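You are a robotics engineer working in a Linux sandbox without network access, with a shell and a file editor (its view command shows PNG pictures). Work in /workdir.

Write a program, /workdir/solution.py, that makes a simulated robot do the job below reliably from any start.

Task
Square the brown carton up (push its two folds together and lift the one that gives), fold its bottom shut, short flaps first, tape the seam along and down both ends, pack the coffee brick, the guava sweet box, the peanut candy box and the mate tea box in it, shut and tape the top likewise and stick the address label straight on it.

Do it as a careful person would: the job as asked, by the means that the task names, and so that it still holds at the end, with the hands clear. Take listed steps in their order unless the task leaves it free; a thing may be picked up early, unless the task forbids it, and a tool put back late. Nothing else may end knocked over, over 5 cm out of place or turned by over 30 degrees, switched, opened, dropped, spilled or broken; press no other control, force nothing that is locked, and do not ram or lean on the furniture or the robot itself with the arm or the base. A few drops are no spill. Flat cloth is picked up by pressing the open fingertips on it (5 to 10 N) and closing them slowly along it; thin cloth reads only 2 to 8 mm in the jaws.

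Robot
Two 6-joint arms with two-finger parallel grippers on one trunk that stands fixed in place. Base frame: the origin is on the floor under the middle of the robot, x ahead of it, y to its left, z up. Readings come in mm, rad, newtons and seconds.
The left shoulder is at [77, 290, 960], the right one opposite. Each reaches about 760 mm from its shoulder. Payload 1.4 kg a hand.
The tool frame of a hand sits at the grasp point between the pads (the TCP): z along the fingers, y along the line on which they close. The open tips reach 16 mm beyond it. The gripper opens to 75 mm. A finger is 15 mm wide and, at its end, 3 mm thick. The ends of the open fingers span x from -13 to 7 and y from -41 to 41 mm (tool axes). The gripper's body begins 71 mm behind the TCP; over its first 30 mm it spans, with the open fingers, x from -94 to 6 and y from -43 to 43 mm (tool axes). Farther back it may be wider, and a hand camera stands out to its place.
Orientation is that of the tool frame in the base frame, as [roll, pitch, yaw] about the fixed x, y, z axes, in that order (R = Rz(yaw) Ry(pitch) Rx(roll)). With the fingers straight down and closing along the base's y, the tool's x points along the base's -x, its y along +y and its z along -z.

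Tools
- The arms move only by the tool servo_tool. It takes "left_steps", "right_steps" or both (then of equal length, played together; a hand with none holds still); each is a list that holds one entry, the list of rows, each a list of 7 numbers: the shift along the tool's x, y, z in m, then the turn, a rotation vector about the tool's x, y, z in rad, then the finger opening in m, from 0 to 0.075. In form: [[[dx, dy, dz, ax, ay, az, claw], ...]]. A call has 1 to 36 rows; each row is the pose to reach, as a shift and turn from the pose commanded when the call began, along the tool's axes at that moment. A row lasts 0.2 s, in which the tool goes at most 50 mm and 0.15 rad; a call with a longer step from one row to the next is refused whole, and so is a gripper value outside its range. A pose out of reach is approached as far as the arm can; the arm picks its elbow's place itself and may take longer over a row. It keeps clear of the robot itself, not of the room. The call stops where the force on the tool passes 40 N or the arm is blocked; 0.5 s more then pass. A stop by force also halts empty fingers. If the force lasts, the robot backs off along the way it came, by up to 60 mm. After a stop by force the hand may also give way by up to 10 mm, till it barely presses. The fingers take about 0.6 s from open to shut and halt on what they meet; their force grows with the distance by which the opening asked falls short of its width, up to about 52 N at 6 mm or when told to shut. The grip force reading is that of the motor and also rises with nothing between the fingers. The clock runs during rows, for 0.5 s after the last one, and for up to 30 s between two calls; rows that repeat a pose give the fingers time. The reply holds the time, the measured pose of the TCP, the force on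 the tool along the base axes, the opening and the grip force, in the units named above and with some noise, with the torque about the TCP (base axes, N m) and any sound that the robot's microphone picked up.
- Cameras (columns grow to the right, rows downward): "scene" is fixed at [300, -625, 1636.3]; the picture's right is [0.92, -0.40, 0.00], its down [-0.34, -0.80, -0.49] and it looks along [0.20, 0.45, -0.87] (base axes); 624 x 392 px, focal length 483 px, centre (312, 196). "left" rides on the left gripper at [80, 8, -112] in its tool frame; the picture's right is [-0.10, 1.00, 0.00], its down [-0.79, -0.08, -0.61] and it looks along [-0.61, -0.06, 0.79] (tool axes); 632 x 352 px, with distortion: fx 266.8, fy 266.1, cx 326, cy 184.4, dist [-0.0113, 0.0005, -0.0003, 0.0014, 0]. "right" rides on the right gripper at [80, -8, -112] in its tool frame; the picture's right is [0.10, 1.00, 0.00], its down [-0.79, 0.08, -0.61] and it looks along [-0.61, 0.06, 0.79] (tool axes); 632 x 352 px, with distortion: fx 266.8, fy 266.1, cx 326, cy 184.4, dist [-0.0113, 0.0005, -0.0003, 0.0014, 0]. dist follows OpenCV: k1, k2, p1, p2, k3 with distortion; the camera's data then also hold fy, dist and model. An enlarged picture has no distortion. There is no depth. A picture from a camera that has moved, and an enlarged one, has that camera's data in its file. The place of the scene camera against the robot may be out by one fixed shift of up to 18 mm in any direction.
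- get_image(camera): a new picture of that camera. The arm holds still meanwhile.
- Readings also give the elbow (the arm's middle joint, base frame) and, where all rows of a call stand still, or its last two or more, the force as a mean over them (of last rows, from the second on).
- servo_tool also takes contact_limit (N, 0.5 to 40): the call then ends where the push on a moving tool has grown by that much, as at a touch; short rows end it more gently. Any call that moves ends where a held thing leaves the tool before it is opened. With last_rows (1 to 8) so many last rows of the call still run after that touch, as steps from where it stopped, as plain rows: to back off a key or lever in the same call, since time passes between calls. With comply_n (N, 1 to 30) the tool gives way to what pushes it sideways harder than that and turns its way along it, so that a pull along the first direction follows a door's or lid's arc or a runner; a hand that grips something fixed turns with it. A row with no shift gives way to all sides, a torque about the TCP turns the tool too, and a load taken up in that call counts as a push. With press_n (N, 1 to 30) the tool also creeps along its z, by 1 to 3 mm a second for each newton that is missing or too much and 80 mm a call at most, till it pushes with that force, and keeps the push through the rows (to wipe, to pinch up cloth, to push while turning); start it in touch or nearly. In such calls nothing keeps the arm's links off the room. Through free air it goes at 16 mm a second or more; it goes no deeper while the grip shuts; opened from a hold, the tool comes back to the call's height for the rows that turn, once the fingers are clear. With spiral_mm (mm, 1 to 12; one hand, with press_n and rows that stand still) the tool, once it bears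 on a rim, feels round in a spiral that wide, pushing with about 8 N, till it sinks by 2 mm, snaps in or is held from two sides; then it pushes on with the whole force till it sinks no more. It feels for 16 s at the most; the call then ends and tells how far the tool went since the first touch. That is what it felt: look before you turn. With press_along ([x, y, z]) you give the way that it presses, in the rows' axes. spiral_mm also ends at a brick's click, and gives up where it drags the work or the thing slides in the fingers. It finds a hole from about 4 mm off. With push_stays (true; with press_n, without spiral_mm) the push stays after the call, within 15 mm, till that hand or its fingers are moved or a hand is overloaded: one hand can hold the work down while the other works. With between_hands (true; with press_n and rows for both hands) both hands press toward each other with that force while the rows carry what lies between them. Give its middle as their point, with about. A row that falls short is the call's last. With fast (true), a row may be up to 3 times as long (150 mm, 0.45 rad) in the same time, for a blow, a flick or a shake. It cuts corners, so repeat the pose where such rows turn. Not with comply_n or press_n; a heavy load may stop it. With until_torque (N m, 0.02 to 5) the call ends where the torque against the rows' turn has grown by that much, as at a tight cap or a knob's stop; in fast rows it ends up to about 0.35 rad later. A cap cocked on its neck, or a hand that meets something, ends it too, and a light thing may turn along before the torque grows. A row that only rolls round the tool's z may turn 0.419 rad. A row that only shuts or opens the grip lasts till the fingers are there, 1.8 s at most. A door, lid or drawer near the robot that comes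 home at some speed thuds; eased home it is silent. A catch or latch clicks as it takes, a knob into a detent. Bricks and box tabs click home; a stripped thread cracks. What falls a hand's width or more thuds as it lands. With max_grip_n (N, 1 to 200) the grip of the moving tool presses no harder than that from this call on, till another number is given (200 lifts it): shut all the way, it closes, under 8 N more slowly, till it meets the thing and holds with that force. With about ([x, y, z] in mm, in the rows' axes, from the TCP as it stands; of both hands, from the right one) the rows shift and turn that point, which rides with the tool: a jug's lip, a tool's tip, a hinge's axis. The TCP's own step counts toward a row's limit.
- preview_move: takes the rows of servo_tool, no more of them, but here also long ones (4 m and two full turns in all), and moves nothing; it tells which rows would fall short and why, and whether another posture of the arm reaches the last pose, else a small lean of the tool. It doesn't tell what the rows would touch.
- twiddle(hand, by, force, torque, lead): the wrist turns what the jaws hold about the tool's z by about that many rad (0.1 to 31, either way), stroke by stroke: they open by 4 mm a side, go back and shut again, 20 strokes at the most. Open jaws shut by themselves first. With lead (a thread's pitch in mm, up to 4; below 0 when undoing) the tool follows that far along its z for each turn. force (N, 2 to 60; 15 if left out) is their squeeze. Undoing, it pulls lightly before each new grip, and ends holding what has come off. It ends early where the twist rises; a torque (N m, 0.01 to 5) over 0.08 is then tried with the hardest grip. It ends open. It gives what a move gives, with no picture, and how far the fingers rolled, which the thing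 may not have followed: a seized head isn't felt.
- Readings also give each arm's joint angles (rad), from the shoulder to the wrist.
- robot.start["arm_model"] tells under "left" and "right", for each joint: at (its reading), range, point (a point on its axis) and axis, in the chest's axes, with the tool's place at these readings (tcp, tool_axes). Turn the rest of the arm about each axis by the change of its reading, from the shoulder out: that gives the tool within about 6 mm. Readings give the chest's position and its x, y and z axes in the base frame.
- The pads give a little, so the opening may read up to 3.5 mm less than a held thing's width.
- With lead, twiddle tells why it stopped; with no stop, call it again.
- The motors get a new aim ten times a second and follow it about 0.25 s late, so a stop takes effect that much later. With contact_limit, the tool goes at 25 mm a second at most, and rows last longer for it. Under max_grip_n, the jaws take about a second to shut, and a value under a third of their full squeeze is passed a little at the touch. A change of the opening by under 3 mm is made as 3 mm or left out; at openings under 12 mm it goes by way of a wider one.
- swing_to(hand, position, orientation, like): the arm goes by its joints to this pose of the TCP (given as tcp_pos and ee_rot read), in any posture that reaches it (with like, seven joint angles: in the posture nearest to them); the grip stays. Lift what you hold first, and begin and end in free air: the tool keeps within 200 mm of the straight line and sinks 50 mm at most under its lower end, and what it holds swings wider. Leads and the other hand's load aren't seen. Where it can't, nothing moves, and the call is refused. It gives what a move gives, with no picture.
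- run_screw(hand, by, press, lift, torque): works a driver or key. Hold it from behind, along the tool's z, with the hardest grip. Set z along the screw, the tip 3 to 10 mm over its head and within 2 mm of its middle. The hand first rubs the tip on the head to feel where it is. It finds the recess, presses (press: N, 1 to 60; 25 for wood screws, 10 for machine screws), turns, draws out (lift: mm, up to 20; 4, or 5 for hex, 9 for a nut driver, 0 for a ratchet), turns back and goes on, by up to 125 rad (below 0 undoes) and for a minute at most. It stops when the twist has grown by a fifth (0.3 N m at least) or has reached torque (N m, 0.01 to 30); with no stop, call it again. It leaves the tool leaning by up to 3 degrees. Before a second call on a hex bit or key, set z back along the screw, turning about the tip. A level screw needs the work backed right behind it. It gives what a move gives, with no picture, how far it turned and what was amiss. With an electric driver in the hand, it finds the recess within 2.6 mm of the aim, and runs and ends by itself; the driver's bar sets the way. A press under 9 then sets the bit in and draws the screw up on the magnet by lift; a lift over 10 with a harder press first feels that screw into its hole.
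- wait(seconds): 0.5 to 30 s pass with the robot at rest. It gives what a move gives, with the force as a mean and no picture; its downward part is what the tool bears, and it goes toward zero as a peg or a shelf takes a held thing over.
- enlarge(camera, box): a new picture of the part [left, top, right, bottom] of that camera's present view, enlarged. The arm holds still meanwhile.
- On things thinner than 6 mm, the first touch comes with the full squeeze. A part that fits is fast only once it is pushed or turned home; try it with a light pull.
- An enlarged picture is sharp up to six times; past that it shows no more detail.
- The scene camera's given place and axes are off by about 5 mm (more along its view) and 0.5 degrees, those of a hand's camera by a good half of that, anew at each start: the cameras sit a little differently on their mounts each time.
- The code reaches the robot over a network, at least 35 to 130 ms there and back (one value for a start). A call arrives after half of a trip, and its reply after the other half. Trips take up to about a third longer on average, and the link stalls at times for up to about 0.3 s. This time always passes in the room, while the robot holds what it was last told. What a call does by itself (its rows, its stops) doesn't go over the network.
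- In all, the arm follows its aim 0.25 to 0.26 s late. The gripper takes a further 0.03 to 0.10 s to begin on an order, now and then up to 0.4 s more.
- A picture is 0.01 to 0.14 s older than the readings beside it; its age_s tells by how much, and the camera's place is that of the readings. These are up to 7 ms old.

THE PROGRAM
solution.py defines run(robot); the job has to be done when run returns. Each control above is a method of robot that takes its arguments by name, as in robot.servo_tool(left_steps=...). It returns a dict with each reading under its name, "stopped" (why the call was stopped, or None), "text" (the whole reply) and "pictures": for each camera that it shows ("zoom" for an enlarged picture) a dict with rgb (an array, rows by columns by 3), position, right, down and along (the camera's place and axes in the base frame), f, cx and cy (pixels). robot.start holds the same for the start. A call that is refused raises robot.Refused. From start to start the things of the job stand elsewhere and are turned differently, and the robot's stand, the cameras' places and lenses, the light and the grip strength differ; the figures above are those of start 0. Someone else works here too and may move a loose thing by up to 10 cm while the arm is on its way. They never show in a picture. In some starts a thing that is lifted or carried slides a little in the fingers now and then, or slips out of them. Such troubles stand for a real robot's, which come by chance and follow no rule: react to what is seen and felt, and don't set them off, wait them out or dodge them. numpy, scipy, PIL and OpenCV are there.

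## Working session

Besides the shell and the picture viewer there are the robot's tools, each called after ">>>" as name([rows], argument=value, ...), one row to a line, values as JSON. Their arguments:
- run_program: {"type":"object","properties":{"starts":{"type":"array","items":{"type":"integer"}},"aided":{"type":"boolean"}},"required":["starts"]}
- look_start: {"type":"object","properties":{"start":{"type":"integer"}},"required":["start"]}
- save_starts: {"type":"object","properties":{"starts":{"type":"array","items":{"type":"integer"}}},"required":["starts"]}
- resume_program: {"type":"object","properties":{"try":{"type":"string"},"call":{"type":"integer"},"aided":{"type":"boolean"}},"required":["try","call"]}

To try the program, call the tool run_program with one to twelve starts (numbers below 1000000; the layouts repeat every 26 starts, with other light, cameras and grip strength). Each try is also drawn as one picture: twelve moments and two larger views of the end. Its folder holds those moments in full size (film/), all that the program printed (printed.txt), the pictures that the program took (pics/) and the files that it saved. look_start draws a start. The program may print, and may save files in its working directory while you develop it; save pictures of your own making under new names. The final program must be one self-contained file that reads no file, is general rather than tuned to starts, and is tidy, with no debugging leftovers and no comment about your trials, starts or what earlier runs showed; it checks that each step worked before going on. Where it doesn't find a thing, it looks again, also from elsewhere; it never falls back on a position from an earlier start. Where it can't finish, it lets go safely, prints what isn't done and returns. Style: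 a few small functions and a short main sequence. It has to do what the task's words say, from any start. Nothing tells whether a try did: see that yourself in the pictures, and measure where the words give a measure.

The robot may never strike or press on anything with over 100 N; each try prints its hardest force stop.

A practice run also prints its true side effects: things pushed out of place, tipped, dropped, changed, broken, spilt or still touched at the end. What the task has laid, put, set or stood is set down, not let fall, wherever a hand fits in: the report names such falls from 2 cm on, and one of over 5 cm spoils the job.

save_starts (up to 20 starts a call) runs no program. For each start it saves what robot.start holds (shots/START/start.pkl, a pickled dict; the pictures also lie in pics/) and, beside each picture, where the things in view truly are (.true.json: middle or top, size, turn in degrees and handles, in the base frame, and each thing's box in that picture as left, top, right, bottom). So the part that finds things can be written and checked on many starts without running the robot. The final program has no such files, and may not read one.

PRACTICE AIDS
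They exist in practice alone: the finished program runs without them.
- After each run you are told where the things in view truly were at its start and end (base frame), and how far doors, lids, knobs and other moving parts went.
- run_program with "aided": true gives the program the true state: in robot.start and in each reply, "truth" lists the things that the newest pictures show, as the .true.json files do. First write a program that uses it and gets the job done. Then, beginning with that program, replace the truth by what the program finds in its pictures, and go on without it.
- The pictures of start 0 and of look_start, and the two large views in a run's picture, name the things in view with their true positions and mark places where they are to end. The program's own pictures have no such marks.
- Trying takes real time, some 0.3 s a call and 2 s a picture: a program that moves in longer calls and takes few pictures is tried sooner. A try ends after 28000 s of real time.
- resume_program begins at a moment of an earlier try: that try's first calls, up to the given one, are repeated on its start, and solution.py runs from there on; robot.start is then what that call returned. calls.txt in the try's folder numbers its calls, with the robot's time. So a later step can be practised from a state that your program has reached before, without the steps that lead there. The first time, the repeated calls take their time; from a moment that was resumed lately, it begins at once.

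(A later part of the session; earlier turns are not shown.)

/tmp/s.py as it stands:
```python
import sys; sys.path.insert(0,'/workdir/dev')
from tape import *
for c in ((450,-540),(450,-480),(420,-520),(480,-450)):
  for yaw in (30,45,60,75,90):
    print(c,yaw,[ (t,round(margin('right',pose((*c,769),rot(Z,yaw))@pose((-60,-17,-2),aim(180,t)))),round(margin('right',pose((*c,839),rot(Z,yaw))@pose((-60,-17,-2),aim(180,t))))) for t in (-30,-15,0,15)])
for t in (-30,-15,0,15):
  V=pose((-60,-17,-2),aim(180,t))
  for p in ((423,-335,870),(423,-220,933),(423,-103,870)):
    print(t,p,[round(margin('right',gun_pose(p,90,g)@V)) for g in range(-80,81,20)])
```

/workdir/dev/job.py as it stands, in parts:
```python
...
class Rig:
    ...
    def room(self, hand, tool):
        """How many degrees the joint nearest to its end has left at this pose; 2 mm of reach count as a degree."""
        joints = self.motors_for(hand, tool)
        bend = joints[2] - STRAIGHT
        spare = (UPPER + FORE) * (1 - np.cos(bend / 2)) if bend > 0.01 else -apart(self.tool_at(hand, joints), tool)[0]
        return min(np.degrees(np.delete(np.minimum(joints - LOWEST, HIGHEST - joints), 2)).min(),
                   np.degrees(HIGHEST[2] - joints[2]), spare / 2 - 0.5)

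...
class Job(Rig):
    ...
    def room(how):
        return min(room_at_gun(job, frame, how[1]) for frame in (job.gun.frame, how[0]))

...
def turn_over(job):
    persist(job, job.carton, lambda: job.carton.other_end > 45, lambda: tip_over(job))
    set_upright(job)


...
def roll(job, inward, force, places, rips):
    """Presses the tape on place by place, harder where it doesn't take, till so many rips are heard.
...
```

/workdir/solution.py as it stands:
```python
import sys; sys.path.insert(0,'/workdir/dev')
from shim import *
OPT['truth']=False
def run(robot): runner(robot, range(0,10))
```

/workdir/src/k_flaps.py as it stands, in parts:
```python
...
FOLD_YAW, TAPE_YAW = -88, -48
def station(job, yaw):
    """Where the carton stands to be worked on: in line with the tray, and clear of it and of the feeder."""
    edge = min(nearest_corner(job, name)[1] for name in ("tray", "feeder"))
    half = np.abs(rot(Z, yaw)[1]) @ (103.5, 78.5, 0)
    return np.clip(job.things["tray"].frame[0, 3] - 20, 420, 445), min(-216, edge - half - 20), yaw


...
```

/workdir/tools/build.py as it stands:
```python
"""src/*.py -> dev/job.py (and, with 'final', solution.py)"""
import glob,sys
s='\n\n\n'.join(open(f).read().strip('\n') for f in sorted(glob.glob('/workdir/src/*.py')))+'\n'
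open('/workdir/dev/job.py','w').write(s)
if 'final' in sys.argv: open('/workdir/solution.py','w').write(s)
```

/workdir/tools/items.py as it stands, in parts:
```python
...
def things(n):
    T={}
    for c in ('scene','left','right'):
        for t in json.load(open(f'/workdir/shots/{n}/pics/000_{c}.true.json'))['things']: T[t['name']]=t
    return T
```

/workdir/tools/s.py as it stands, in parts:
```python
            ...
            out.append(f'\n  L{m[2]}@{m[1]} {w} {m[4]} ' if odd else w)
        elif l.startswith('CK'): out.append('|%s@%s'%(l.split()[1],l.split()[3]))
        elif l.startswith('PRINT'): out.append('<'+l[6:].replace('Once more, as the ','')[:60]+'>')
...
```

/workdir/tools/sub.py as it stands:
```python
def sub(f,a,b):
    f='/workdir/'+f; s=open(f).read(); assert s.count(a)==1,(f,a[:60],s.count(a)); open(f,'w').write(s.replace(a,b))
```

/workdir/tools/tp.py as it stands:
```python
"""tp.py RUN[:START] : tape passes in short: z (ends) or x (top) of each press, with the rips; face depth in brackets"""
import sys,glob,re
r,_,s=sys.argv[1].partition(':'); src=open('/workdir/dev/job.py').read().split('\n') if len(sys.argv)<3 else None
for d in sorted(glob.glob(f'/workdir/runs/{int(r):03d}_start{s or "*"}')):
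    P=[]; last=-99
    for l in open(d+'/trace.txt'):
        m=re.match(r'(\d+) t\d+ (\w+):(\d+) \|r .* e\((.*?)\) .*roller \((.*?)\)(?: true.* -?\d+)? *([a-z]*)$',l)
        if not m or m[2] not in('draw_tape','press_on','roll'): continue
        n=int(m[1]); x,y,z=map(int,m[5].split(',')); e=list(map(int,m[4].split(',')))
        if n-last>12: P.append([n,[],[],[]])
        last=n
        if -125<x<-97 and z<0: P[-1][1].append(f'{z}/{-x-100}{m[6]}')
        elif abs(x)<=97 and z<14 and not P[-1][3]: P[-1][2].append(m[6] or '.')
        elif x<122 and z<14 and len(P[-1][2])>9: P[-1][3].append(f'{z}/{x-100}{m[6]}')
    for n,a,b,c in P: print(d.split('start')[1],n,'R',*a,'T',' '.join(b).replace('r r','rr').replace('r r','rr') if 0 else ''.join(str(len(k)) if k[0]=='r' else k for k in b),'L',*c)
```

```bash
cd /workdir && python3 - <<'E'
import sys; sys.path.insert(0,'tools')
from sub import sub
sub('src/k_flaps.py','''    return np.clip(job.things["tray"].frame[0, 3] - 20, 420, 445), min(-216, edge - half - 20), yaw
''','''    x = 430 if yaw == TAPE_YAW else np.clip(job.things["tray"].frame[0, 3] - 20, 420, 445)
    return x, min(-216, edge - half - 20), yaw
''')
E
python3 tools/build.py; sed -i "s/OPT\['truth'\]=False/OPT.update(truth=False,gun=True)/" solution.py
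```

```text
(no output)
```

>>> run_program(starts=[34,40,48,29,42], aided=true)

```text
start 34: the program ran to its end; ended at 1017 s after 472 calls; force stops 0; side effects: none; picture: runs/088_start34/film.png
truly, at the start (base frame, mm): coffee brick middle [416.0, 25.0, 764.0], turned 174.0 degrees; brown carton inside top [324.0, -235.0, 818.0], turned -102.0 degrees; guava sweet box middle [317.0, 38.0, 761.0], turned 169.0 degrees; peanut candy box middle [405.0, -60.0, 763.0], turned 171.0 degrees; mate tea box middle [305.0, -47.0, 764.0], turned 175.0 degrees; address label middle [526.0, -43.0, 815.0], turned -83.0 degrees; brown carton left wall middle [373.0, -220.0, 748.0], turned to 2.0 degrees (shut 90.0, open 0.0); brown carton left bottom flap middle [290.0, -202.0, 748.0], turned to 0.0 degrees (shut 90.0, open 0.0); brown carton front bottom flap middle [281.0, -226.0, 742.0], turned to 0.0 degrees (shut 90.0, open 0.0); brown carton back wall middle [337.0, -391.0, 751.0], turned to 178.0 degrees (shut 90.0, open 0.0); brown carton back bottom flap middle [250.0, -373.0, 751.0], turned to 0.0 degrees (shut 90.0, open 0.0); brown carton left top flap middle [456.0, -238.0, 748.0], turned to 0.0 degrees (shut 90.0, open 0.0); brown carton front top flap middle [455.0, -263.0, 742.0], turned to 0.0 degrees (shut 90.0, open 0.0); brown carton right wall middle [331.0, -416.0, 744.0], turned to 2.0 degrees (shut 90.0, open 0.0); brown carton right bottom flap middle [248.0, -398.0, 744.0], turned to -0.0 degrees (shut 90.0, open 0.0); brown carton back top flap middle [423.0, -410.0, 751.0], turned to 0.0 degrees (shut 90.0, open 0.0)
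truly, at the end (base frame, mm): brown carton middle [501.0, -228.0, 792.0], turned -86.0 degrees; brown carton inside top [424.0, -233.0, 748.0], turned -86.0 degrees; guava sweet box middle [458.0, -194.0, 764.0], turned -88.0 degrees; peanut candy box middle [405.0, -60.0, 763.0], turned 171.0 degrees; mate tea box middle [306.0, -47.0, 764.0], turned 175.0 degrees; address label middle [526.0, -43.0, 815.0], turned -83.0 degrees; label feeder middle [559.0, -39.0, 777.0], turned -83.0 degrees; brown carton left top flap middle [417.0, -135.0, 877.0], turned to 1.1 degrees (shut 90.0, open 0.0); brown carton left wall middle [417.0, -135.0, 792.0], turned to 87.4 degrees (shut 90.0, open 0.0); brown carton front top flap middle [501.0, -228.0, 881.0], turned to 0.3 degrees (shut 90.0, open 0.0); brown carton left bottom flap middle [422.0, -173.0, 746.0], turned to 89.9 degrees (shut 90.0, open 0.0); pantry tray middle [361.0, -11.0, 746.0], turned 172.0 degrees; brown carton back top flap middle [349.0, -245.0, 881.0], turned to 1.3 degrees (shut 90.0, open 0.0); brown carton back bottom flap middle [386.0, -242.0, 742.0], turned to 90.2 degrees (shut 90.0, open 0.0); brown carton back wall middle [348.0, -245.0, 792.0], turned to 92.6 degrees (shut 90.0, open 0.0); brown carton right top flap middle [431.0, -338.0, 877.0], turned to 0.0 degrees (shut 90.0, open 0.0)
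truly, parts that move: brown carton left wall turns from 90 (shut) to 0 (open) degrees: 2 at the start, 2 to 135 on the way, 87.4 at the end; brown carton left bottom flap turns from 90 (shut) to 0 (open) degrees: 0 at the start, 0 to 130 on the way, 89.9 at the end; brown carton front bottom flap turns from 90 (shut) to 0 (open) degrees: 0 at the start, -1.5 to 90.3 on the way, 90.2 at the end; brown carton back wall turns from 90 (shut) to 0 (open) degrees: 178 at the start, 45 to 178 on the way, 92.6 at the end; brown carton back bottom flap turns from 90 (shut) to 0 (open) degrees: 0 at the start, -12.4 to 90.3 on the way, 90.2 at the end; brown carton left top flap turns from 90 (shut) to 0 (open) degrees: 0 at the start, 0 to 1.2 on the way, 1.1 at the end; brown carton front top flap turns from 90 (shut) to 0 (open) degrees: 0 at the start, -12.6 to 1.7 on the way, 0.3 at the end; brown carton right wall turns from 90 (shut) to 0 (open) degrees: 2 at the start, 2 to 135 on the way, 87.4 at the end
Once more, as the guava sweet box slipped out of the fingers.
Once more, as the peanut candy box is no longer where it was.
Once more, as the peanut candy box is no longer where it was.

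start 40: the program ran to its end; ended at 1592 s after 736 calls; force stops 0; side effects: none; picture: runs/088_start40/film.png
truly, at the start (base frame, mm): brown carton middle [510.0, -250.0, 742.0], turned -90.0 degrees; coffee brick middle [422.0, 60.0, 764.0], turned -88.0 degrees; brown carton inside top [465.0, -250.0, 818.0], turned -90.0 degrees; guava sweet box middle [422.0, -40.0, 761.0], turned -93.0 degrees; peanut candy box middle [508.0, 60.0, 763.0], turned -91.0 degrees; mate tea box middle [508.0, -40.0, 764.0], turned -87.0 degrees; address label middle [622.0, 0.0, 815.0], turned -90.0 degrees; brown carton left bottom flap middle [425.0, -225.0, 748.0], turned to 0.0 degrees (shut 90.0, open 0.0); brown carton front bottom flap middle [421.0, -250.0, 742.0], turned to 0.0 degrees (shut 90.0, open 0.0); brown carton left wall middle [510.0, -225.0, 748.0], turned to 2.0 degrees (shut 90.0, open 0.0); brown carton back bottom flap middle [421.0, -400.0, 751.0], turned to 0.0 degrees (shut 90.0, open 0.0); pantry tray middle [465.0, 10.0, 746.0], turned -90.0 degrees; brown carton back wall middle [510.0, -400.0, 751.0], turned to 178.0 degrees (shut 90.0, open 0.0); brown carton left top flap middle [595.0, -225.0, 748.0], turned to 0.0 degrees (shut 90.0, open 0.0); brown carton front top flap middle [599.0, -250.0, 742.0], turned to 0.0 degrees (shut 90.0, open 0.0)
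truly, at the end (base frame, mm): brown carton middle [493.0, -173.0, 792.0], turned -40.0 degrees; address label middle [419.0, -262.0, 845.0], turned -131.0 degrees; red tape gun middle [535.0, -599.0, 769.0], turned 1.0 degrees; brown carton back wall middle [394.0, -290.0, 792.0], turned to 90.3 degrees (shut 90.0, open 0.0); brown carton right top flap middle [492.0, -273.0, 839.0], turned to 89.9 degrees (shut 90.0, open 0.0); brown carton back top flap middle [418.0, -261.0, 843.0], turned to 90.3 degrees (shut 90.0, open 0.0); brown carton right wall middle [521.0, -298.0, 792.0], turned to 89.7 degrees (shut 90.0, open 0.0); brown carton back bottom flap middle [418.0, -261.0, 742.0], turned to 90.0 degrees (shut 90.0, open 0.0)
truly, parts that move: brown carton left bottom flap turns from 90 (shut) to 0 (open) degrees: 0 at the start, -1.9 to 128.8 on the way, 89.7 at the end; brown carton front bottom flap turns from 90 (shut) to 0 (open) degrees: 0 at the start, -1.5 to 90.3 on the way, 90 at the end; brown carton left wall turns from 90 (shut) to 0 (open) degrees: 2 at the start, 2 to 135 on the way, 89.7 at the end; brown carton back bottom flap turns from 90 (shut) to 0 (open) degrees: 0 at the start, -12.2 to 90.3 on the way, 90 at the end; brown carton back wall turns from 90 (shut) to 0 (open) degrees: 178 at the start, 45 to 178 on the way, 90.3 at the end; brown carton left top flap turns from 90 (shut) to 0 (open) degrees: 0 at the start, -2.6 to 110.9 on the way, 89.9 at the end; brown carton front top flap turns from 90 (shut) to 0 (open) degrees: 0 at the start, -12.2 to 90.3 on the way, 90.2 at the end; brown carton right bottom flap turns from 90 (shut) to 0 (open) degrees: -0 at the start, -0.1 to 130.3 on the way, 89.8 at the end

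start 48: the program ran to its end; ended at 2557 s after 1176 calls; force stops 0; side effects: none; picture: runs/088_start48/film.png
truly, at the start (base frame, mm): brown carton middle [535.0, -241.0, 742.0], turned -89.0 degrees; coffee brick middle [412.0, -51.0, 764.0], turned 12.0 degrees; brown carton inside top [491.0, -242.0, 818.0], turned -89.0 degrees; guava sweet box middle [511.0, -34.0, 761.0], turned 7.0 degrees; peanut candy box middle [397.0, 34.0, 763.0], turned 9.0 degrees; mate tea box middle [496.0, 51.0, 764.0], turned 13.0 degrees; address label middle [615.0, -17.0, 815.0], turned -93.0 degrees; brown carton left bottom flap middle [450.0, -217.0, 748.0], turned to 0.0 degrees (shut 90.0, open 0.0); brown carton front bottom flap middle [446.0, -242.0, 742.0], turned to 0.0 degrees (shut 90.0, open 0.0); brown carton back bottom flap middle [449.0, -392.0, 751.0], turned to 0.0 degrees (shut 90.0, open 0.0); pantry tray middle [454.0, 0.0, 746.0], turned 10.0 degrees; brown carton left wall middle [535.0, -216.0, 748.0], turned to 2.0 degrees (shut 90.0, open 0.0); brown carton back wall middle [538.0, -391.0, 751.0], turned to 178.0 degrees (shut 90.0, open 0.0); brown carton left top flap middle [620.0, -214.0, 748.0], turned to 0.0 degrees (shut 90.0, open 0.0); brown carton front top flap middle [624.0, -239.0, 742.0], turned to 0.0 degrees (shut 90.0, open 0.0); brown carton back top flap middle [627.0, -389.0, 751.0], turned to 0.0 degrees (shut 90.0, open 0.0)
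truly, at the end (base frame, mm): brown carton middle [476.0, -176.0, 792.0], turned -42.0 degrees; address label middle [615.0, -17.0, 815.0], turned -93.0 degrees; brown carton left top flap middle [378.0, -192.0, 839.0], turned to 90.0 degrees (shut 90.0, open 0.0); brown carton back top flap middle [400.0, -263.0, 843.0], turned to 90.2 degrees (shut 90.0, open 0.0); brown carton front top flap middle [451.0, -205.0, 843.0], turned to 90.3 degrees (shut 90.0, open 0.0); brown carton back wall middle [375.0, -291.0, 792.0], turned to 90.2 degrees (shut 90.0, open 0.0); brown carton left wall middle [349.0, -166.0, 792.0], turned to 89.8 degrees (shut 90.0, open 0.0); brown carton right top flap middle [473.0, -276.0, 839.0], turned to 90.0 degrees (shut 90.0, open 0.0); brown carton right wall middle [502.0, -301.0, 792.0], turned to 89.8 degrees (shut 90.0, open 0.0); pantry tray middle [454.0, 0.0, 746.0], turned 10.0 degrees; red tape gun middle [468.0, -590.0, 769.0], turned 34.0 degrees; label feeder middle [648.0, -19.0, 777.0], turned -93.0 degrees
truly, parts that move: brown carton left bottom flap turns from 90 (shut) to 0 (open) degrees: 0 at the start, 0 to 126 on the way, 89.7 at the end; brown carton front bottom flap turns from 90 (shut) to 0 (open) degrees: 0 at the start, -1.5 to 90.3 on the way, 90 at the end; brown carton back bottom flap turns from 90 (shut) to 0 (open) degrees: 0 at the start, -12.1 to 90.3 on the way, 90 at the end; brown carton left wall turns from 90 (shut) to 0 (open) degrees: 2 at the start, 2 to 135 on the way, 89.8 at the end; brown carton back wall turns from 90 (shut) to 0 (open) degrees: 178 at the start, 45 to 178 on the way, 90.2 at the end; brown carton left top flap turns from 90 (shut) to 0 (open) degrees: 0 at the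 start, 0 to 112 on the way, 90 at the end; brown carton front top flap turns from 90 (shut) to 0 (open) degrees: 0 at the start, -12 to 90.3 on the way, 90.3 at the end; brown carton back top flap turns from 90 (shut) to 0 (open) degrees: 0 at the start, -9.7 to 90.3 on the way, 90.2 at the end
Once more, as the tape gun slipped out of the fingers.

start 29: the program ran to its end; ended at 1314 s after 607 calls; force stops 0; side effects: none; picture: runs/088_start29/film.png
truly, at the start (base frame, mm): brown carton middle [510.0, -150.0, 742.0], turned -90.0 degrees; coffee brick middle [400.0, 189.0, 764.0], turned -79.0 degrees; brown carton inside top [465.0, -150.0, 818.0], turned -90.0 degrees; guava sweet box middle [417.0, 90.0, 761.0], turned -84.0 degrees; peanut candy box middle [485.0, 203.0, 763.0], turned -82.0 degrees; mate tea box middle [502.0, 105.0, 764.0], turned -78.0 degrees; address label middle [622.0, 100.0, 815.0], turned -90.0 degrees; brown carton front bottom flap middle [421.0, -150.0, 742.0], turned to 0.0 degrees (shut 90.0, open 0.0); brown carton left bottom flap middle [425.0, -125.0, 748.0], turned to 0.0 degrees (shut 90.0, open 0.0); brown carton back bottom flap middle [421.0, -300.0, 751.0], turned to 0.0 degrees (shut 90.0, open 0.0); brown carton right bottom flap middle [425.0, -325.0, 744.0], turned to -0.0 degrees (shut 90.0, open 0.0); brown carton left wall middle [510.0, -125.0, 748.0], turned to 2.0 degrees (shut 90.0, open 0.0); brown carton back wall middle [510.0, -300.0, 751.0], turned to 178.0 degrees (shut 90.0, open 0.0); brown carton right wall middle [510.0, -325.0, 744.0], turned to 2.0 degrees (shut 90.0, open 0.0); brown carton left top flap middle [595.0, -125.0, 748.0], turned to 0.0 degrees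 (shut 90.0, open 0.0); brown carton front top flap middle [599.0, -150.0, 742.0], turned to 0.0 degrees (shut 90.0, open 0.0)
truly, at the end (base frame, mm): brown carton middle [483.0, -174.0, 792.0], turned -46.0 degrees; address label middle [402.0, -254.0, 845.0], turned -136.0 degrees; red tape gun middle [541.0, -498.0, 769.0], turned -2.0 degrees; brown carton right wall middle [499.0, -301.0, 792.0], turned to 89.8 degrees (shut 90.0, open 0.0); brown carton right top flap middle [472.0, -273.0, 839.0], turned to 89.9 degrees (shut 90.0, open 0.0); brown carton back wall middle [373.0, -282.0, 792.0], turned to 90.2 degrees (shut 90.0, open 0.0); brown carton back top flap middle [400.0, -255.0, 843.0], turned to 90.2 degrees (shut 90.0, open 0.0); brown carton front top flap middle [455.0, -201.0, 843.0], turned to 90.2 degrees (shut 90.0, open 0.0); brown carton left top flap middle [383.0, -182.0, 839.0], turned to 89.9 degrees (shut 90.0, open 0.0)
truly, parts that move: brown carton front bottom flap turns from 90 (shut) to 0 (open) degrees: 0 at the start, -1.5 to 90.3 on the way, 90 at the end; brown carton left bottom flap turns from 90 (shut) to 0 (open) degrees: 0 at the start, -0.1 to 132.3 on the way, 89.7 at the end; brown carton back bottom flap turns from 90 (shut) to 0 (open) degrees: 0 at the start, -11.4 to 90.3 on the way, 90 at the end; brown carton right bottom flap turns from 90 (shut) to 0 (open) degrees: -0 at the start, -0 to 127.6 on the way, 89.7 at the end; brown carton left wall turns from 90 (shut) to 0 (open) degrees: 2 at the start, 2 to 135 on the way, 89.8 at the end; brown carton back wall turns from 90 (shut) to 0 (open) degrees: 178 at the start, 45 to 178 on the way, 90.2 at the end; brown carton right wall turns from 90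 (shut) to 0 (open) degrees: 2 at the start, 2 to 135 on the way, 89.8 at the end; brown carton left top flap turns from 90 (shut) to 0 (open) degrees: 0 at the start, -1.4 to 111.7 on the way, 89.9 at the end

start 42: the program ran to its end; ended at 1042 s after 476 calls; force stops 0; side effects: none; picture: runs/088_start42/film.png
truly, at the start (base frame, mm): brown carton middle [454.0, -233.0, 742.0], turned -110.0 degrees; coffee brick middle [383.0, 108.0, 764.0], turned -88.0 degrees; brown carton inside top [412.0, -217.0, 818.0], turned -110.0 degrees; guava sweet box middle [383.0, 8.0, 761.0], turned -93.0 degrees; peanut candy box middle [469.0, 109.0, 763.0], turned -91.0 degrees; mate tea box middle [469.0, 9.0, 764.0], turned -87.0 degrees; address label middle [562.0, 61.0, 815.0], turned -84.0 degrees; pantry tray middle [426.0, 58.0, 746.0], turned -90.0 degrees; brown carton left bottom flap middle [383.0, -180.0, 748.0], turned to 0.0 degrees (shut 90.0, open 0.0); brown carton front bottom flap middle [371.0, -202.0, 742.0], turned to 0.0 degrees (shut 90.0, open 0.0); brown carton left wall middle [463.0, -209.0, 748.0], turned to 2.0 degrees (shut 90.0, open 0.0); brown carton back bottom flap middle [319.0, -343.0, 751.0], turned to 0.0 degrees (shut 90.0, open 0.0); label feeder middle [594.0, 65.0, 777.0], turned -84.0 degrees; brown carton right bottom flap middle [314.0, -368.0, 744.0], turned to -0.0 degrees (shut 90.0, open 0.0); brown carton back wall middle [402.0, -374.0, 751.0], turned to 178.0 degrees (shut 90.0, open 0.0); brown carton left top flap middle [542.0, -238.0, 748.0], turned to 0.0 degrees (shut 90.0, open 0.0)
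truly, at the end (base frame, mm): brown carton middle [494.0, -288.0, 792.0], turned -73.0 degrees; coffee brick middle [383.0, 108.0, 764.0], turned -88.0 degrees; guava sweet box middle [383.0, 8.0, 761.0], turned -93.0 degrees; peanut candy box middle [469.0, 109.0, 763.0], turned -91.0 degrees; mate tea box middle [469.0, 9.0, 764.0], turned -87.0 degrees; address label middle [562.0, 61.0, 815.0], turned -84.0 degrees; brown carton back top flap middle [350.0, -339.0, 881.0], turned to 1.3 degrees (shut 90.0, open 0.0); brown carton left top flap middle [392.0, -217.0, 877.0], turned to 1.5 degrees (shut 90.0, open 0.0); brown carton right top flap middle [452.0, -411.0, 877.0], turned to 0.0 degrees (shut 90.0, open 0.0); brown carton back wall middle [350.0, -339.0, 792.0], turned to 92.6 degrees (shut 90.0, open 0.0); brown carton left wall middle [392.0, -216.0, 792.0], turned to 87.4 degrees (shut 90.0, open 0.0); brown carton front top flap middle [495.0, -288.0, 881.0], turned to -0.5 degrees (shut 90.0, open 0.0); brown carton right wall middle [452.0, -411.0, 792.0], turned to 87.4 degrees (shut 90.0, open 0.0); brown carton left bottom flap middle [405.0, -252.0, 746.0], turned to 89.9 degrees (shut 90.0, open 0.0); brown carton right bottom flap middle [439.0, -375.0, 746.0], turned to 89.9 degrees (shut 90.0, open 0.0); brown carton front bottom flap middle [458.0, -299.0, 742.0], turned to 90.2 degrees (shut 90.0, open 0.0)
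truly, parts that move: brown carton left bottom flap turns from 90 (shut) to 0 (open) degrees: 0 at the start, 0 to 126.9 on the way, 89.9 at the end; brown carton front bottom flap turns from 90 (shut) to 0 (open) degrees: 0 at the start, -1.5 to 90.3 on the way, 90.2 at the end; brown carton left wall turns from 90 (shut) to 0 (open) degrees: 2 at the start, 2 to 135 on the way, 87.4 at the end; brown carton back bottom flap turns from 90 (shut) to 0 (open) degrees: 0 at the start, -11.9 to 90.3 on the way, 90.2 at the end; brown carton right bottom flap turns from 90 (shut) to 0 (open) degrees: -0 at the start, -0 to 131.6 on the way, 89.9 at the end; brown carton back wall turns from 90 (shut) to 0 (open) degrees: 178 at the start, 45 to 178 on the way, 92.6 at the end; brown carton left top flap turns from 90 (shut) to 0 (open) degrees: 0 at the start, 0 to 1.7 on the way, 1.5 at the end; brown carton right wall turns from 90 (shut) to 0 (open) degrees: 2 at the start, 2 to 135 on the way, 87.4 at the end
Once more, as the fingers didn't get hold of a flap.
Once more, as the fingers didn't get hold of a flap.
Once more, as the fingers didn't get hold of a flap.
Once more, as the fingers didn't get hold of a flap.
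```

```bash
cd /workdir
python3 - <<'E'
import sys; sys.path.insert(0,'tools')
from sub import sub
sub('tools/s.py',"        elif l.startswith('CK')","""        elif l.startswith('found'):
            if 'NO' in l or ' y' in l or re.search(r'\\(-?\\d\\d|,-?\\d\\d',l): out.append(l)
        elif l.startswith('!! reach'): out.append('!'+re.sub(r'.*>|!! reach | row.*|ight |eft |oint ','',l))
        elif l.startswith('CK')""")
E
python3 tools/s.py | cut -c1-600; python3 tools/tp.py 88
```

```text
== 088_start29 |0@67 t.tap mg drag sq sq |1@123 up ff ff ff ff ff |2@202 t.tap mg tape t.tap tape tape |3@287 to up |4@317 t.cof 
  L21@335 bn coffee (360,-37,744) y-44 t0 e(-2,8,4) q29  t.cof p.cof p.car 
  L25@360 t.gua guava (416,99,744) y97 t0 e(-1,9,0) q46  p.gua p.car t.pea bn t.pea p.pea p.car t.mat bn t.mat p.mat p.car |5@454 ff ff ff |6@493 tape t.tap tape tape |7@561 t.lab lb |8@591 t.tap mg |9@607 
 real 1837 s, sim 1313 s, 607 calls ;
== 088_start34 |0@67 t.tap mg drag sq drag sq sq |1@133 up ff ff ff re ff ff |2@226 t.tap mg tape t.tap !draw_tape:1661 r-2 j3 tape tape |3@320 to up |4@349 t.cof bn t.cof p.cof p.car t.gua 
 # 399 put_in>take_box:1724 stopped in row 3 (right hand): the held thing left the tool; the commanded pose is now the measured one ; <guava sweet box slipped out of the fingers.> R.gua t.gua p.gua p.car 
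  L33@434 t.pea peanut (444,-177,744) y-1 t0 e(39,-117,0) y8 q29  <peanut candy box is no longer where it was.> 
  L34@441 R.pea peanut (398,-64,744) y-18 t0 e(-7,-4,0) y-9 q19  R.pea 
  L36@451 t.pea peanut (447,-184,744) y82 t0 e(42,-124,0) y-89 q27  <peanut candy box is no longer where it was.> 
  L37@458 R.NOT NOT SEEN peanut (405,-60,744) y171 t0 q17  
  L38@461 R.NOT NOT SEEN peanut (405,-60,744) y171 t0 q15  
  L39@464 R.NOT NOT SEEN peanut (405,-60,744) y171 t0 q14  
  L40@467 R.pea peanut (574,-72,744) y103 t0 e(169,-12,0) y-68 q22  
  L41@472 R.NOT NOT SEEN peanut (405,-60,744) y171 t0 q13  
 ssed: the peanut candy box is no longer where it was ; 
  ; 
 During handling of the above exception, another exception occurred: ; 
  ; 
 job.Trouble: the peanut candy box can't be found ; 
  ; 
 real 1323 s, sim 1017 s, 472 calls ;
== 088_start40 |0@67 t.tap mg drag sq drag sq sq |1@135 up ff ff ff ff ff |2@218 t.tap mg tape t.tap tape tape |3@299 to up |4@329 t.cof p.cof p.car t.gua p.gua p.car t.pea bn t.pea 
 # 404 pack>put_in:1771 the right forearm leant on something, up to 7 N ; 
 # 405 pack>put_in:1775 the right forearm leant on something, up to 8 N ; p.pea p.car t.mat bn t.mat p.mat p.car |5@451 ff ff ff |6@489 
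  L41@497 tape carton (417,-249,794) y-52 t0 n90 r87 f90 l90 c90 e(-7,-2,2) q36  t.tap tape tape tape t.tap !draw_tape:1670 r-1 j3 tape tape tape t.tap !draw_tape:1670 r-3 j3 !draw_tape:1670 r-5 j3 !draw_tape:1670 r-5 j3 !draw_tape:1670 r-4 j3 !draw_tape:1670 r-3 j3 !draw_tape:1671 r-1 j3 tape tape |7@690 t.lab lb |8@720 t.tap mg |9@736 
 real 2361 s, sim 1592 s, 736 calls ;
== 088_start42 |0@67 t.tap mg drag sq drag sq drag sq drag sq sq |1@161 up ff ff ff ff ff |2@242 t.tap mg 
  L20@265 tape carton (428,-220,866) y-49 t0 n90 r87 f90 l88 c87 e(-3,-7,0) q39  t.tap tape 
  L23@331 tape carton (438,-209,866) y-44 t0 n90 r87 f90 l88 c89 e(-2,-7,0) q37  
  L24@339 tape carton (438,-210,866) y-44 t0 n90 r87 f90 l88 c89 e(-2,-8,0) q37  t.tap tape tape |3@395 to up |4@424 <fingers didn't get hold of a flap.> re <fingers didn't get hold of a flap.> !withdraw:1154 r-2 j4 !reposition:1520 r-1 j4 re <fingers didn't get hold of a flap.> re <fingers didn't get hold of a flap.> re 
 t call last): ; 
 job.Trouble: the carton didn't come right in 4 tries ; 
  ; 
 real 1416 s, sim 1041 s, 476 calls ;
== 088_start48 |0@67 t.tap mg drag sq sq |1@122 up ff ff ff ff ff |2@201 t.tap mg tape t.tap 
 # 236 draw_tape><genexpr>:1060 stopped in row 12 (right hand): the held thing left the tool; the commanded pose is now the measured one ; <tape gun slipped out of the fingers.> R.tap R.tap tape 
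 # 259 move_gun>draw_gun_near:1206 right hand out of reach, approached as far as the arm can: row 1 (row 1: the arm can't take that pose from this post ; mg mg mg mg mg mg mg t.tap mg tape t.tap tape tape tape t.tap tape tape |3@463 to up |4@493 
  L38@498 t.cof coffee (424,-50,744) y13 t0 e(12,1,0) q19  
  L39@501 t.cof coffee (426,-51,744) y12 t0 e(14,0,0) q18  p.cof p.car t.gua bn t.gua p.gua p.car 
  L47@562 t.pea peanut (409,35,744) y9 t0 e(12,1,0) q34  
  L48@565 t.pea peanut (412,35,744) y9 t0 e(15,1,0) q30  p.pea p.car t.mat bn t.mat 
  L54@618 p.mat mate (403,-189,744) y-87 t0 e(-7,-1,-4) q41  p.car |5@621 ff ff ff |6@661 
  L59@669 tape carton (410,-262,794) y-53 t0 n90 r87 f90 l87 c90 e(-7,-2,2) q34  t.tap tape tape tape t.tap !draw_tape:1670 r-2 j3 !draw_tape:1670 r-3 j3 !draw_tape:1670 r-2 j3 !draw_tape:1670 r-1 j3 tape tape tape t.tap !draw_tape:1670 r-1 j3 !draw_tape:1670 r-4 j3 !draw_tape:1670 r-4 j3 !draw_tape:1670 r-3 j3 !draw_tape:1670 r-2 j3 !draw_tape:1670 r-1 j3 tape tape tape t.tap !draw_tape:1670 r-1 j3 !draw_tape:1670 r-3 j3 !draw_tape:1670 r-5 j3 !draw_tape:1670 r-5 j3 !draw_tape:1670 r-5 j3 !draw_tape:1670 r-4 j3 !draw_tape:1670 r-2 j3 !draw_tape:1670 r-3 j3 !draw_tape:1670 r-2 j3 tape tape tap
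 job.Trouble: the carton didn't come right in 7 tries ; 
  ; 
 real 4016 s, sim 2556 s, 1176 calls ;
29 232 R -52/9r -38/10r -17/10r T 1111111211 L -11/7r -15/6 -17/6 -19/5 -25/8 -27/9 -28/7 -29/8 -31/7 -65/0r -33/0 -22/0r
29 509 R -52/9r -35/10r -17/10r T 1111111111 L -13/8r -17/9 -20/9 -24/4 -29/8 -32/8 -31/5 -75/2r -24/1 -21/-2 -15/-3r
34 264 R -54/11 -54/8 -53/4 -41/8r -19/7r -14/8 -9/6 -9/4 -64/8r T sr111111211 L -16/11r -31/11r -46/12r
40 250 R -51/10r -36/9r -17/10r T 1111111211 L -17/9r -33/9r -49/9r
40 506 R -54/13r -36/14r -19/15r T 1111111111 L -13/7r -16/5 -17/3 -19/-4 -26/-1 -27/-1 -26/-2 -38/-6
40 575 R -52/12r -35/13r -18/13r T 1111111121 L -12/7r -15/1 -16/-2 -18/-4 -64/-4r
40 639 R -53/13r -36/13r -17/13r T 1111112.21 L -12/8r -14/2 -16/-2 -16/-1 -25/-1 -57/-1r -75/-1 -55/0r
42 275 R -52/10r -37/11r -16/11r T 1111111211 L -9/6r -12/6 -13/4 -14/3 -20/5 -20/6 -21/4 -23/5 -24/5 -25/-2 -14/-1 -13/-2 -13/-4
42 348 R -51/10r -35/9r -17/9r T 1111111211 L -16/9r -32/9r -49/10r
48 333 R -54/8r -37/8r -20/8r T 111111............. L -8/9sr -13/6 -12/3 -15/-1 -19/0 -22/0 -25/-2 -30/2 -32/0 -31/-8
48 413 R -54/7r -37/7r -18/7r T 1111111111 L -16/5r -32/4r -51/5r
48 679 R -54/11r -36/11r -18/12r T 1111111211 L -13/3r -20/5 -22/2 -23/-4 -34/2 -34/-3 -60/-15
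48 747 R -55/9r -36/10r -18/10r T 1111111211 L -15/4r -19/5 -21/2 -22/-4 -30/2 -59/-3 -64/-3 -69/1sr -62/-1 -59/-2 -15/2sr -10/-2r
48 820 R -54/10r -36/10r -19/11r T 1111.111111 L -14/4r -18/5 -21/2 -22/0 -28/7 -58/1 -63/2 -67/5 -61/1 -60/-4 -17/1r
48 896 R -54/8r -37/8r -18/10r T 1111.111211 L -13/4r -18/4 -20/2 -20/0 -26/9 -52/2 -61/4 -63/7 -58/3 -61/2 -25/4 -16/2 -14/0
48 971 R -54/9r -36/9r -18/9r T 1111111211 L -14/4r -18/4 -19/3 -19/2 -25/7 -52/9 -56/3 -69/8sr -53/5 -58/5 -27/3 -23/3 -18/1
48 1045 R -54/8r -36/7r -20/7r T 1111111211 L -12/2r -18/1 -18/1 -18/-1 -23/6 -50/10 -49/0 -73/2 -50/4 -53/2 -28/1 -27/0 -19/-2
48 1119 R -54/8r -37/9r -19/9r T 1111111211 L -14/3r -19/2 -19/0 -19/0 -25/8 -52/7 -56/1 -66/6 -55/3 -58/3 -28/2 -23/1 -17/0
```

```bash
cd /workdir && wc -l src/*.py && cat src/l_tape.py
```

```text
  130 src/a_geometry.py
   82 src/b_arm.py
   31 src/c_view.py
  166 src/d_rig.py
  143 src/e_calibrate.py
  135 src/f_things.py
  270 src/g_find.py
  147 src/h_job.py
  104 src/i_handle.py
  143 src/j_square.py
  212 src/k_flaps.py
  113 src/l_tape.py
  106 src/m_pack.py
   41 src/n_label.py
   34 src/z_main.py
 1857 total
# ---------------------------------------------------------------- taping

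STRIP = block((-103, 103), (-24, 24), (54, 54.6))
FLEX = 4.0  # by how much the roller is read deeper than it lies when it presses


def seam(carton):
    """The frame in the middle of the shut end; the tape is drawn along its x."""
    return carton.frame @ flat(0, 0, 54, 180)


def hold_shut(job):
    """The left hand gathers both long flaps between its open fingers, and presses them down."""
    carton = job.carton
    tool = seam(carton) @ tip_at((30, 0, 0), aim(180, 55))
    between = np.mean([at(carton.flap(wall), (0, -BOARD, FLAP)) for wall in ("near", "far")], 0) - carton.frame[:3, 3]
    job.travel("left", pose((*between[:2], 80)) @ tool, 75)
    job.settle("left")
    job.go("left", pose((*between[:2], 40)) @ tool, speed=40)
    job.go("left", pose(15 * Z) @ tool, 55, speed=30)
    job.go("left", loaded("left", pose(2 * Z) @ tool, -24 * Z), speed=30)
    carton.angles.update(near=90.0, far=90.0)


def hold_aside(job):
    """The left hand makes way for the gun, and goes on pressing beside the seam."""
    line = seam(job.carton)
    tool = line @ tip_at((10, -56, 2), aim(138, 65, -90))
    job.go("left", pose(25 * Z + 20 * line[:3, 0]) @ job.read("left"), speed=80)
    job.go("left", pose(25 * Z) @ tool, 0)
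    job.go("left", loaded("left", tool, -24 * Z), speed=40)


def gun_at(job, x, z, lean, push=(0, 0, 0), off=(0, 0, 0)):
    """The right hand's pose for the roller to lie at a place by the seam, and to push there."""
    line = seam(job.carton)
    frame = line @ pose(vec(x, 0, z) + off, rot(Y, -lean) @ axes(Y, -Z)) @ pose(-ROLLER)
    return loaded("right", job.carrying("right", frame), line[:3, :3] @ push, at(job.held["right"][1], ROLLER))


def hover(job, *places):
    job.go("right", [gun_at(job, *place) for place in places], speed=60, spin=30, hold=1)
    job.settle("right", at(job.held["right"][1], ROLLER))


def unrolled(job):
    """The most rips that were heard with no snap between them; the roll gives one for each 20 mm that stick."""
    return max(piece.count("rip") for piece in " ".join(job.heard).split("snap"))


def roll(job, inward, force, places, rips):
    """Presses the tape on place by place, harder where it doesn't take, till so many rips are heard.
    Tells whether they were, and how far the face has given way."""
    off = FLEX * inward
    job.heard.clear()
    for number, (x, z, lean) in enumerate(places):
        due = min(unrolled(job) + 1, number + 1, rips)
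        for more in (0, 1, 2.5):
            job.go("right", gun_at(job, x, z, lean, (force + more) * inward, off), speed=25, spin=25, hold=1)
            error = at(inv(seam(job.carton)) @ job.gun.frame, ROLLER) - (x, 0, z)
            off = np.where(inward, np.clip(error, -15, 15), np.clip(off - 0.6 * error, -25, 25))
            if error @ inward > 20:
                return False, 0
            if unrolled(job) >= due:
                break
        if min(unrolled(job), number + 1) >= rips:
            break
    return unrolled(job) >= rips, off @ inward - FLEX


def draw_tape(job):
    """Rolls the tape up the right end, along the seam in two stretches, and down the left end. Tells where it took."""
    def along(*xs):
        return [(x, 12.5, np.interp(x, (-30, 45, 90), (0, -16, -32))) for x in xs]

    job.travel("right", gun_at(job, -165, 10, 12))
    hover(job, (-136, -54, 12))
    up, slid = roll(job, X, 4.5, [(-116, z, 12) for z in (-54, -37, -18, -11, -64)], 3)
    job.carton.frame = job.carton.frame @ pose(-slid * X)
    hover(job, (-128, -14, 12), (-122, 25, 5), (-90, 25, 0))
    first, _ = roll(job, -Z, 7, along(-90, -68, -50, -30, -24), 4)
    hold_aside(job)
    second, _ = roll(job, -Z, 7, along(-7, 10, 30, 50, 70, 89, 95), 6)
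    hover(job, (92, 26, -36), (134, 22, -54), (132, -18, -56))
    down, _ = roll(job, -X, 4.5, [(116, z, -56) for z in (-18, -34, -50, -57, -13)], 3)
    job.go("right", [gun_at(job, 134, -40, -56), gun_at(job, 150, 50, -40)], speed=60)
    job.go("left", job.raised("left", job.read("left") @ pose(-40 * Z), 30))
    return [up, first, second, down]


def tape(job):
    carton, gun, taped = job.carton, job.gun, np.zeros(4, bool)

    def shut():
        return carton.folded("near", "far") > 75

    def act():
        if max(carton.angles["near"], carton.angles["far"]) < 70:
            reposition(job, TAPE_YAW)
        gun_aside(job, [skin([drum(*carton.frame[:2, 3], 245, (740, 760))])], [AHEAD[2], REVERSED])
        hold_shut(job)
        job.look(carton, ["right"])
        if not shut():
            raise Missed("the long flaps didn't shut")
        park = gun.frame
        take_gun(job, REVERSED, 60)
        taped[draw_tape(job)] = True
        carton.solids = [STRIP]
        job.travel("left", job.watching("left", carton), 75)
        put_down(job, "right", park, 60)
        job.look(gun, ["right"])

    persist(job, carton, lambda: shut() and taped.all(), act, 7)
```

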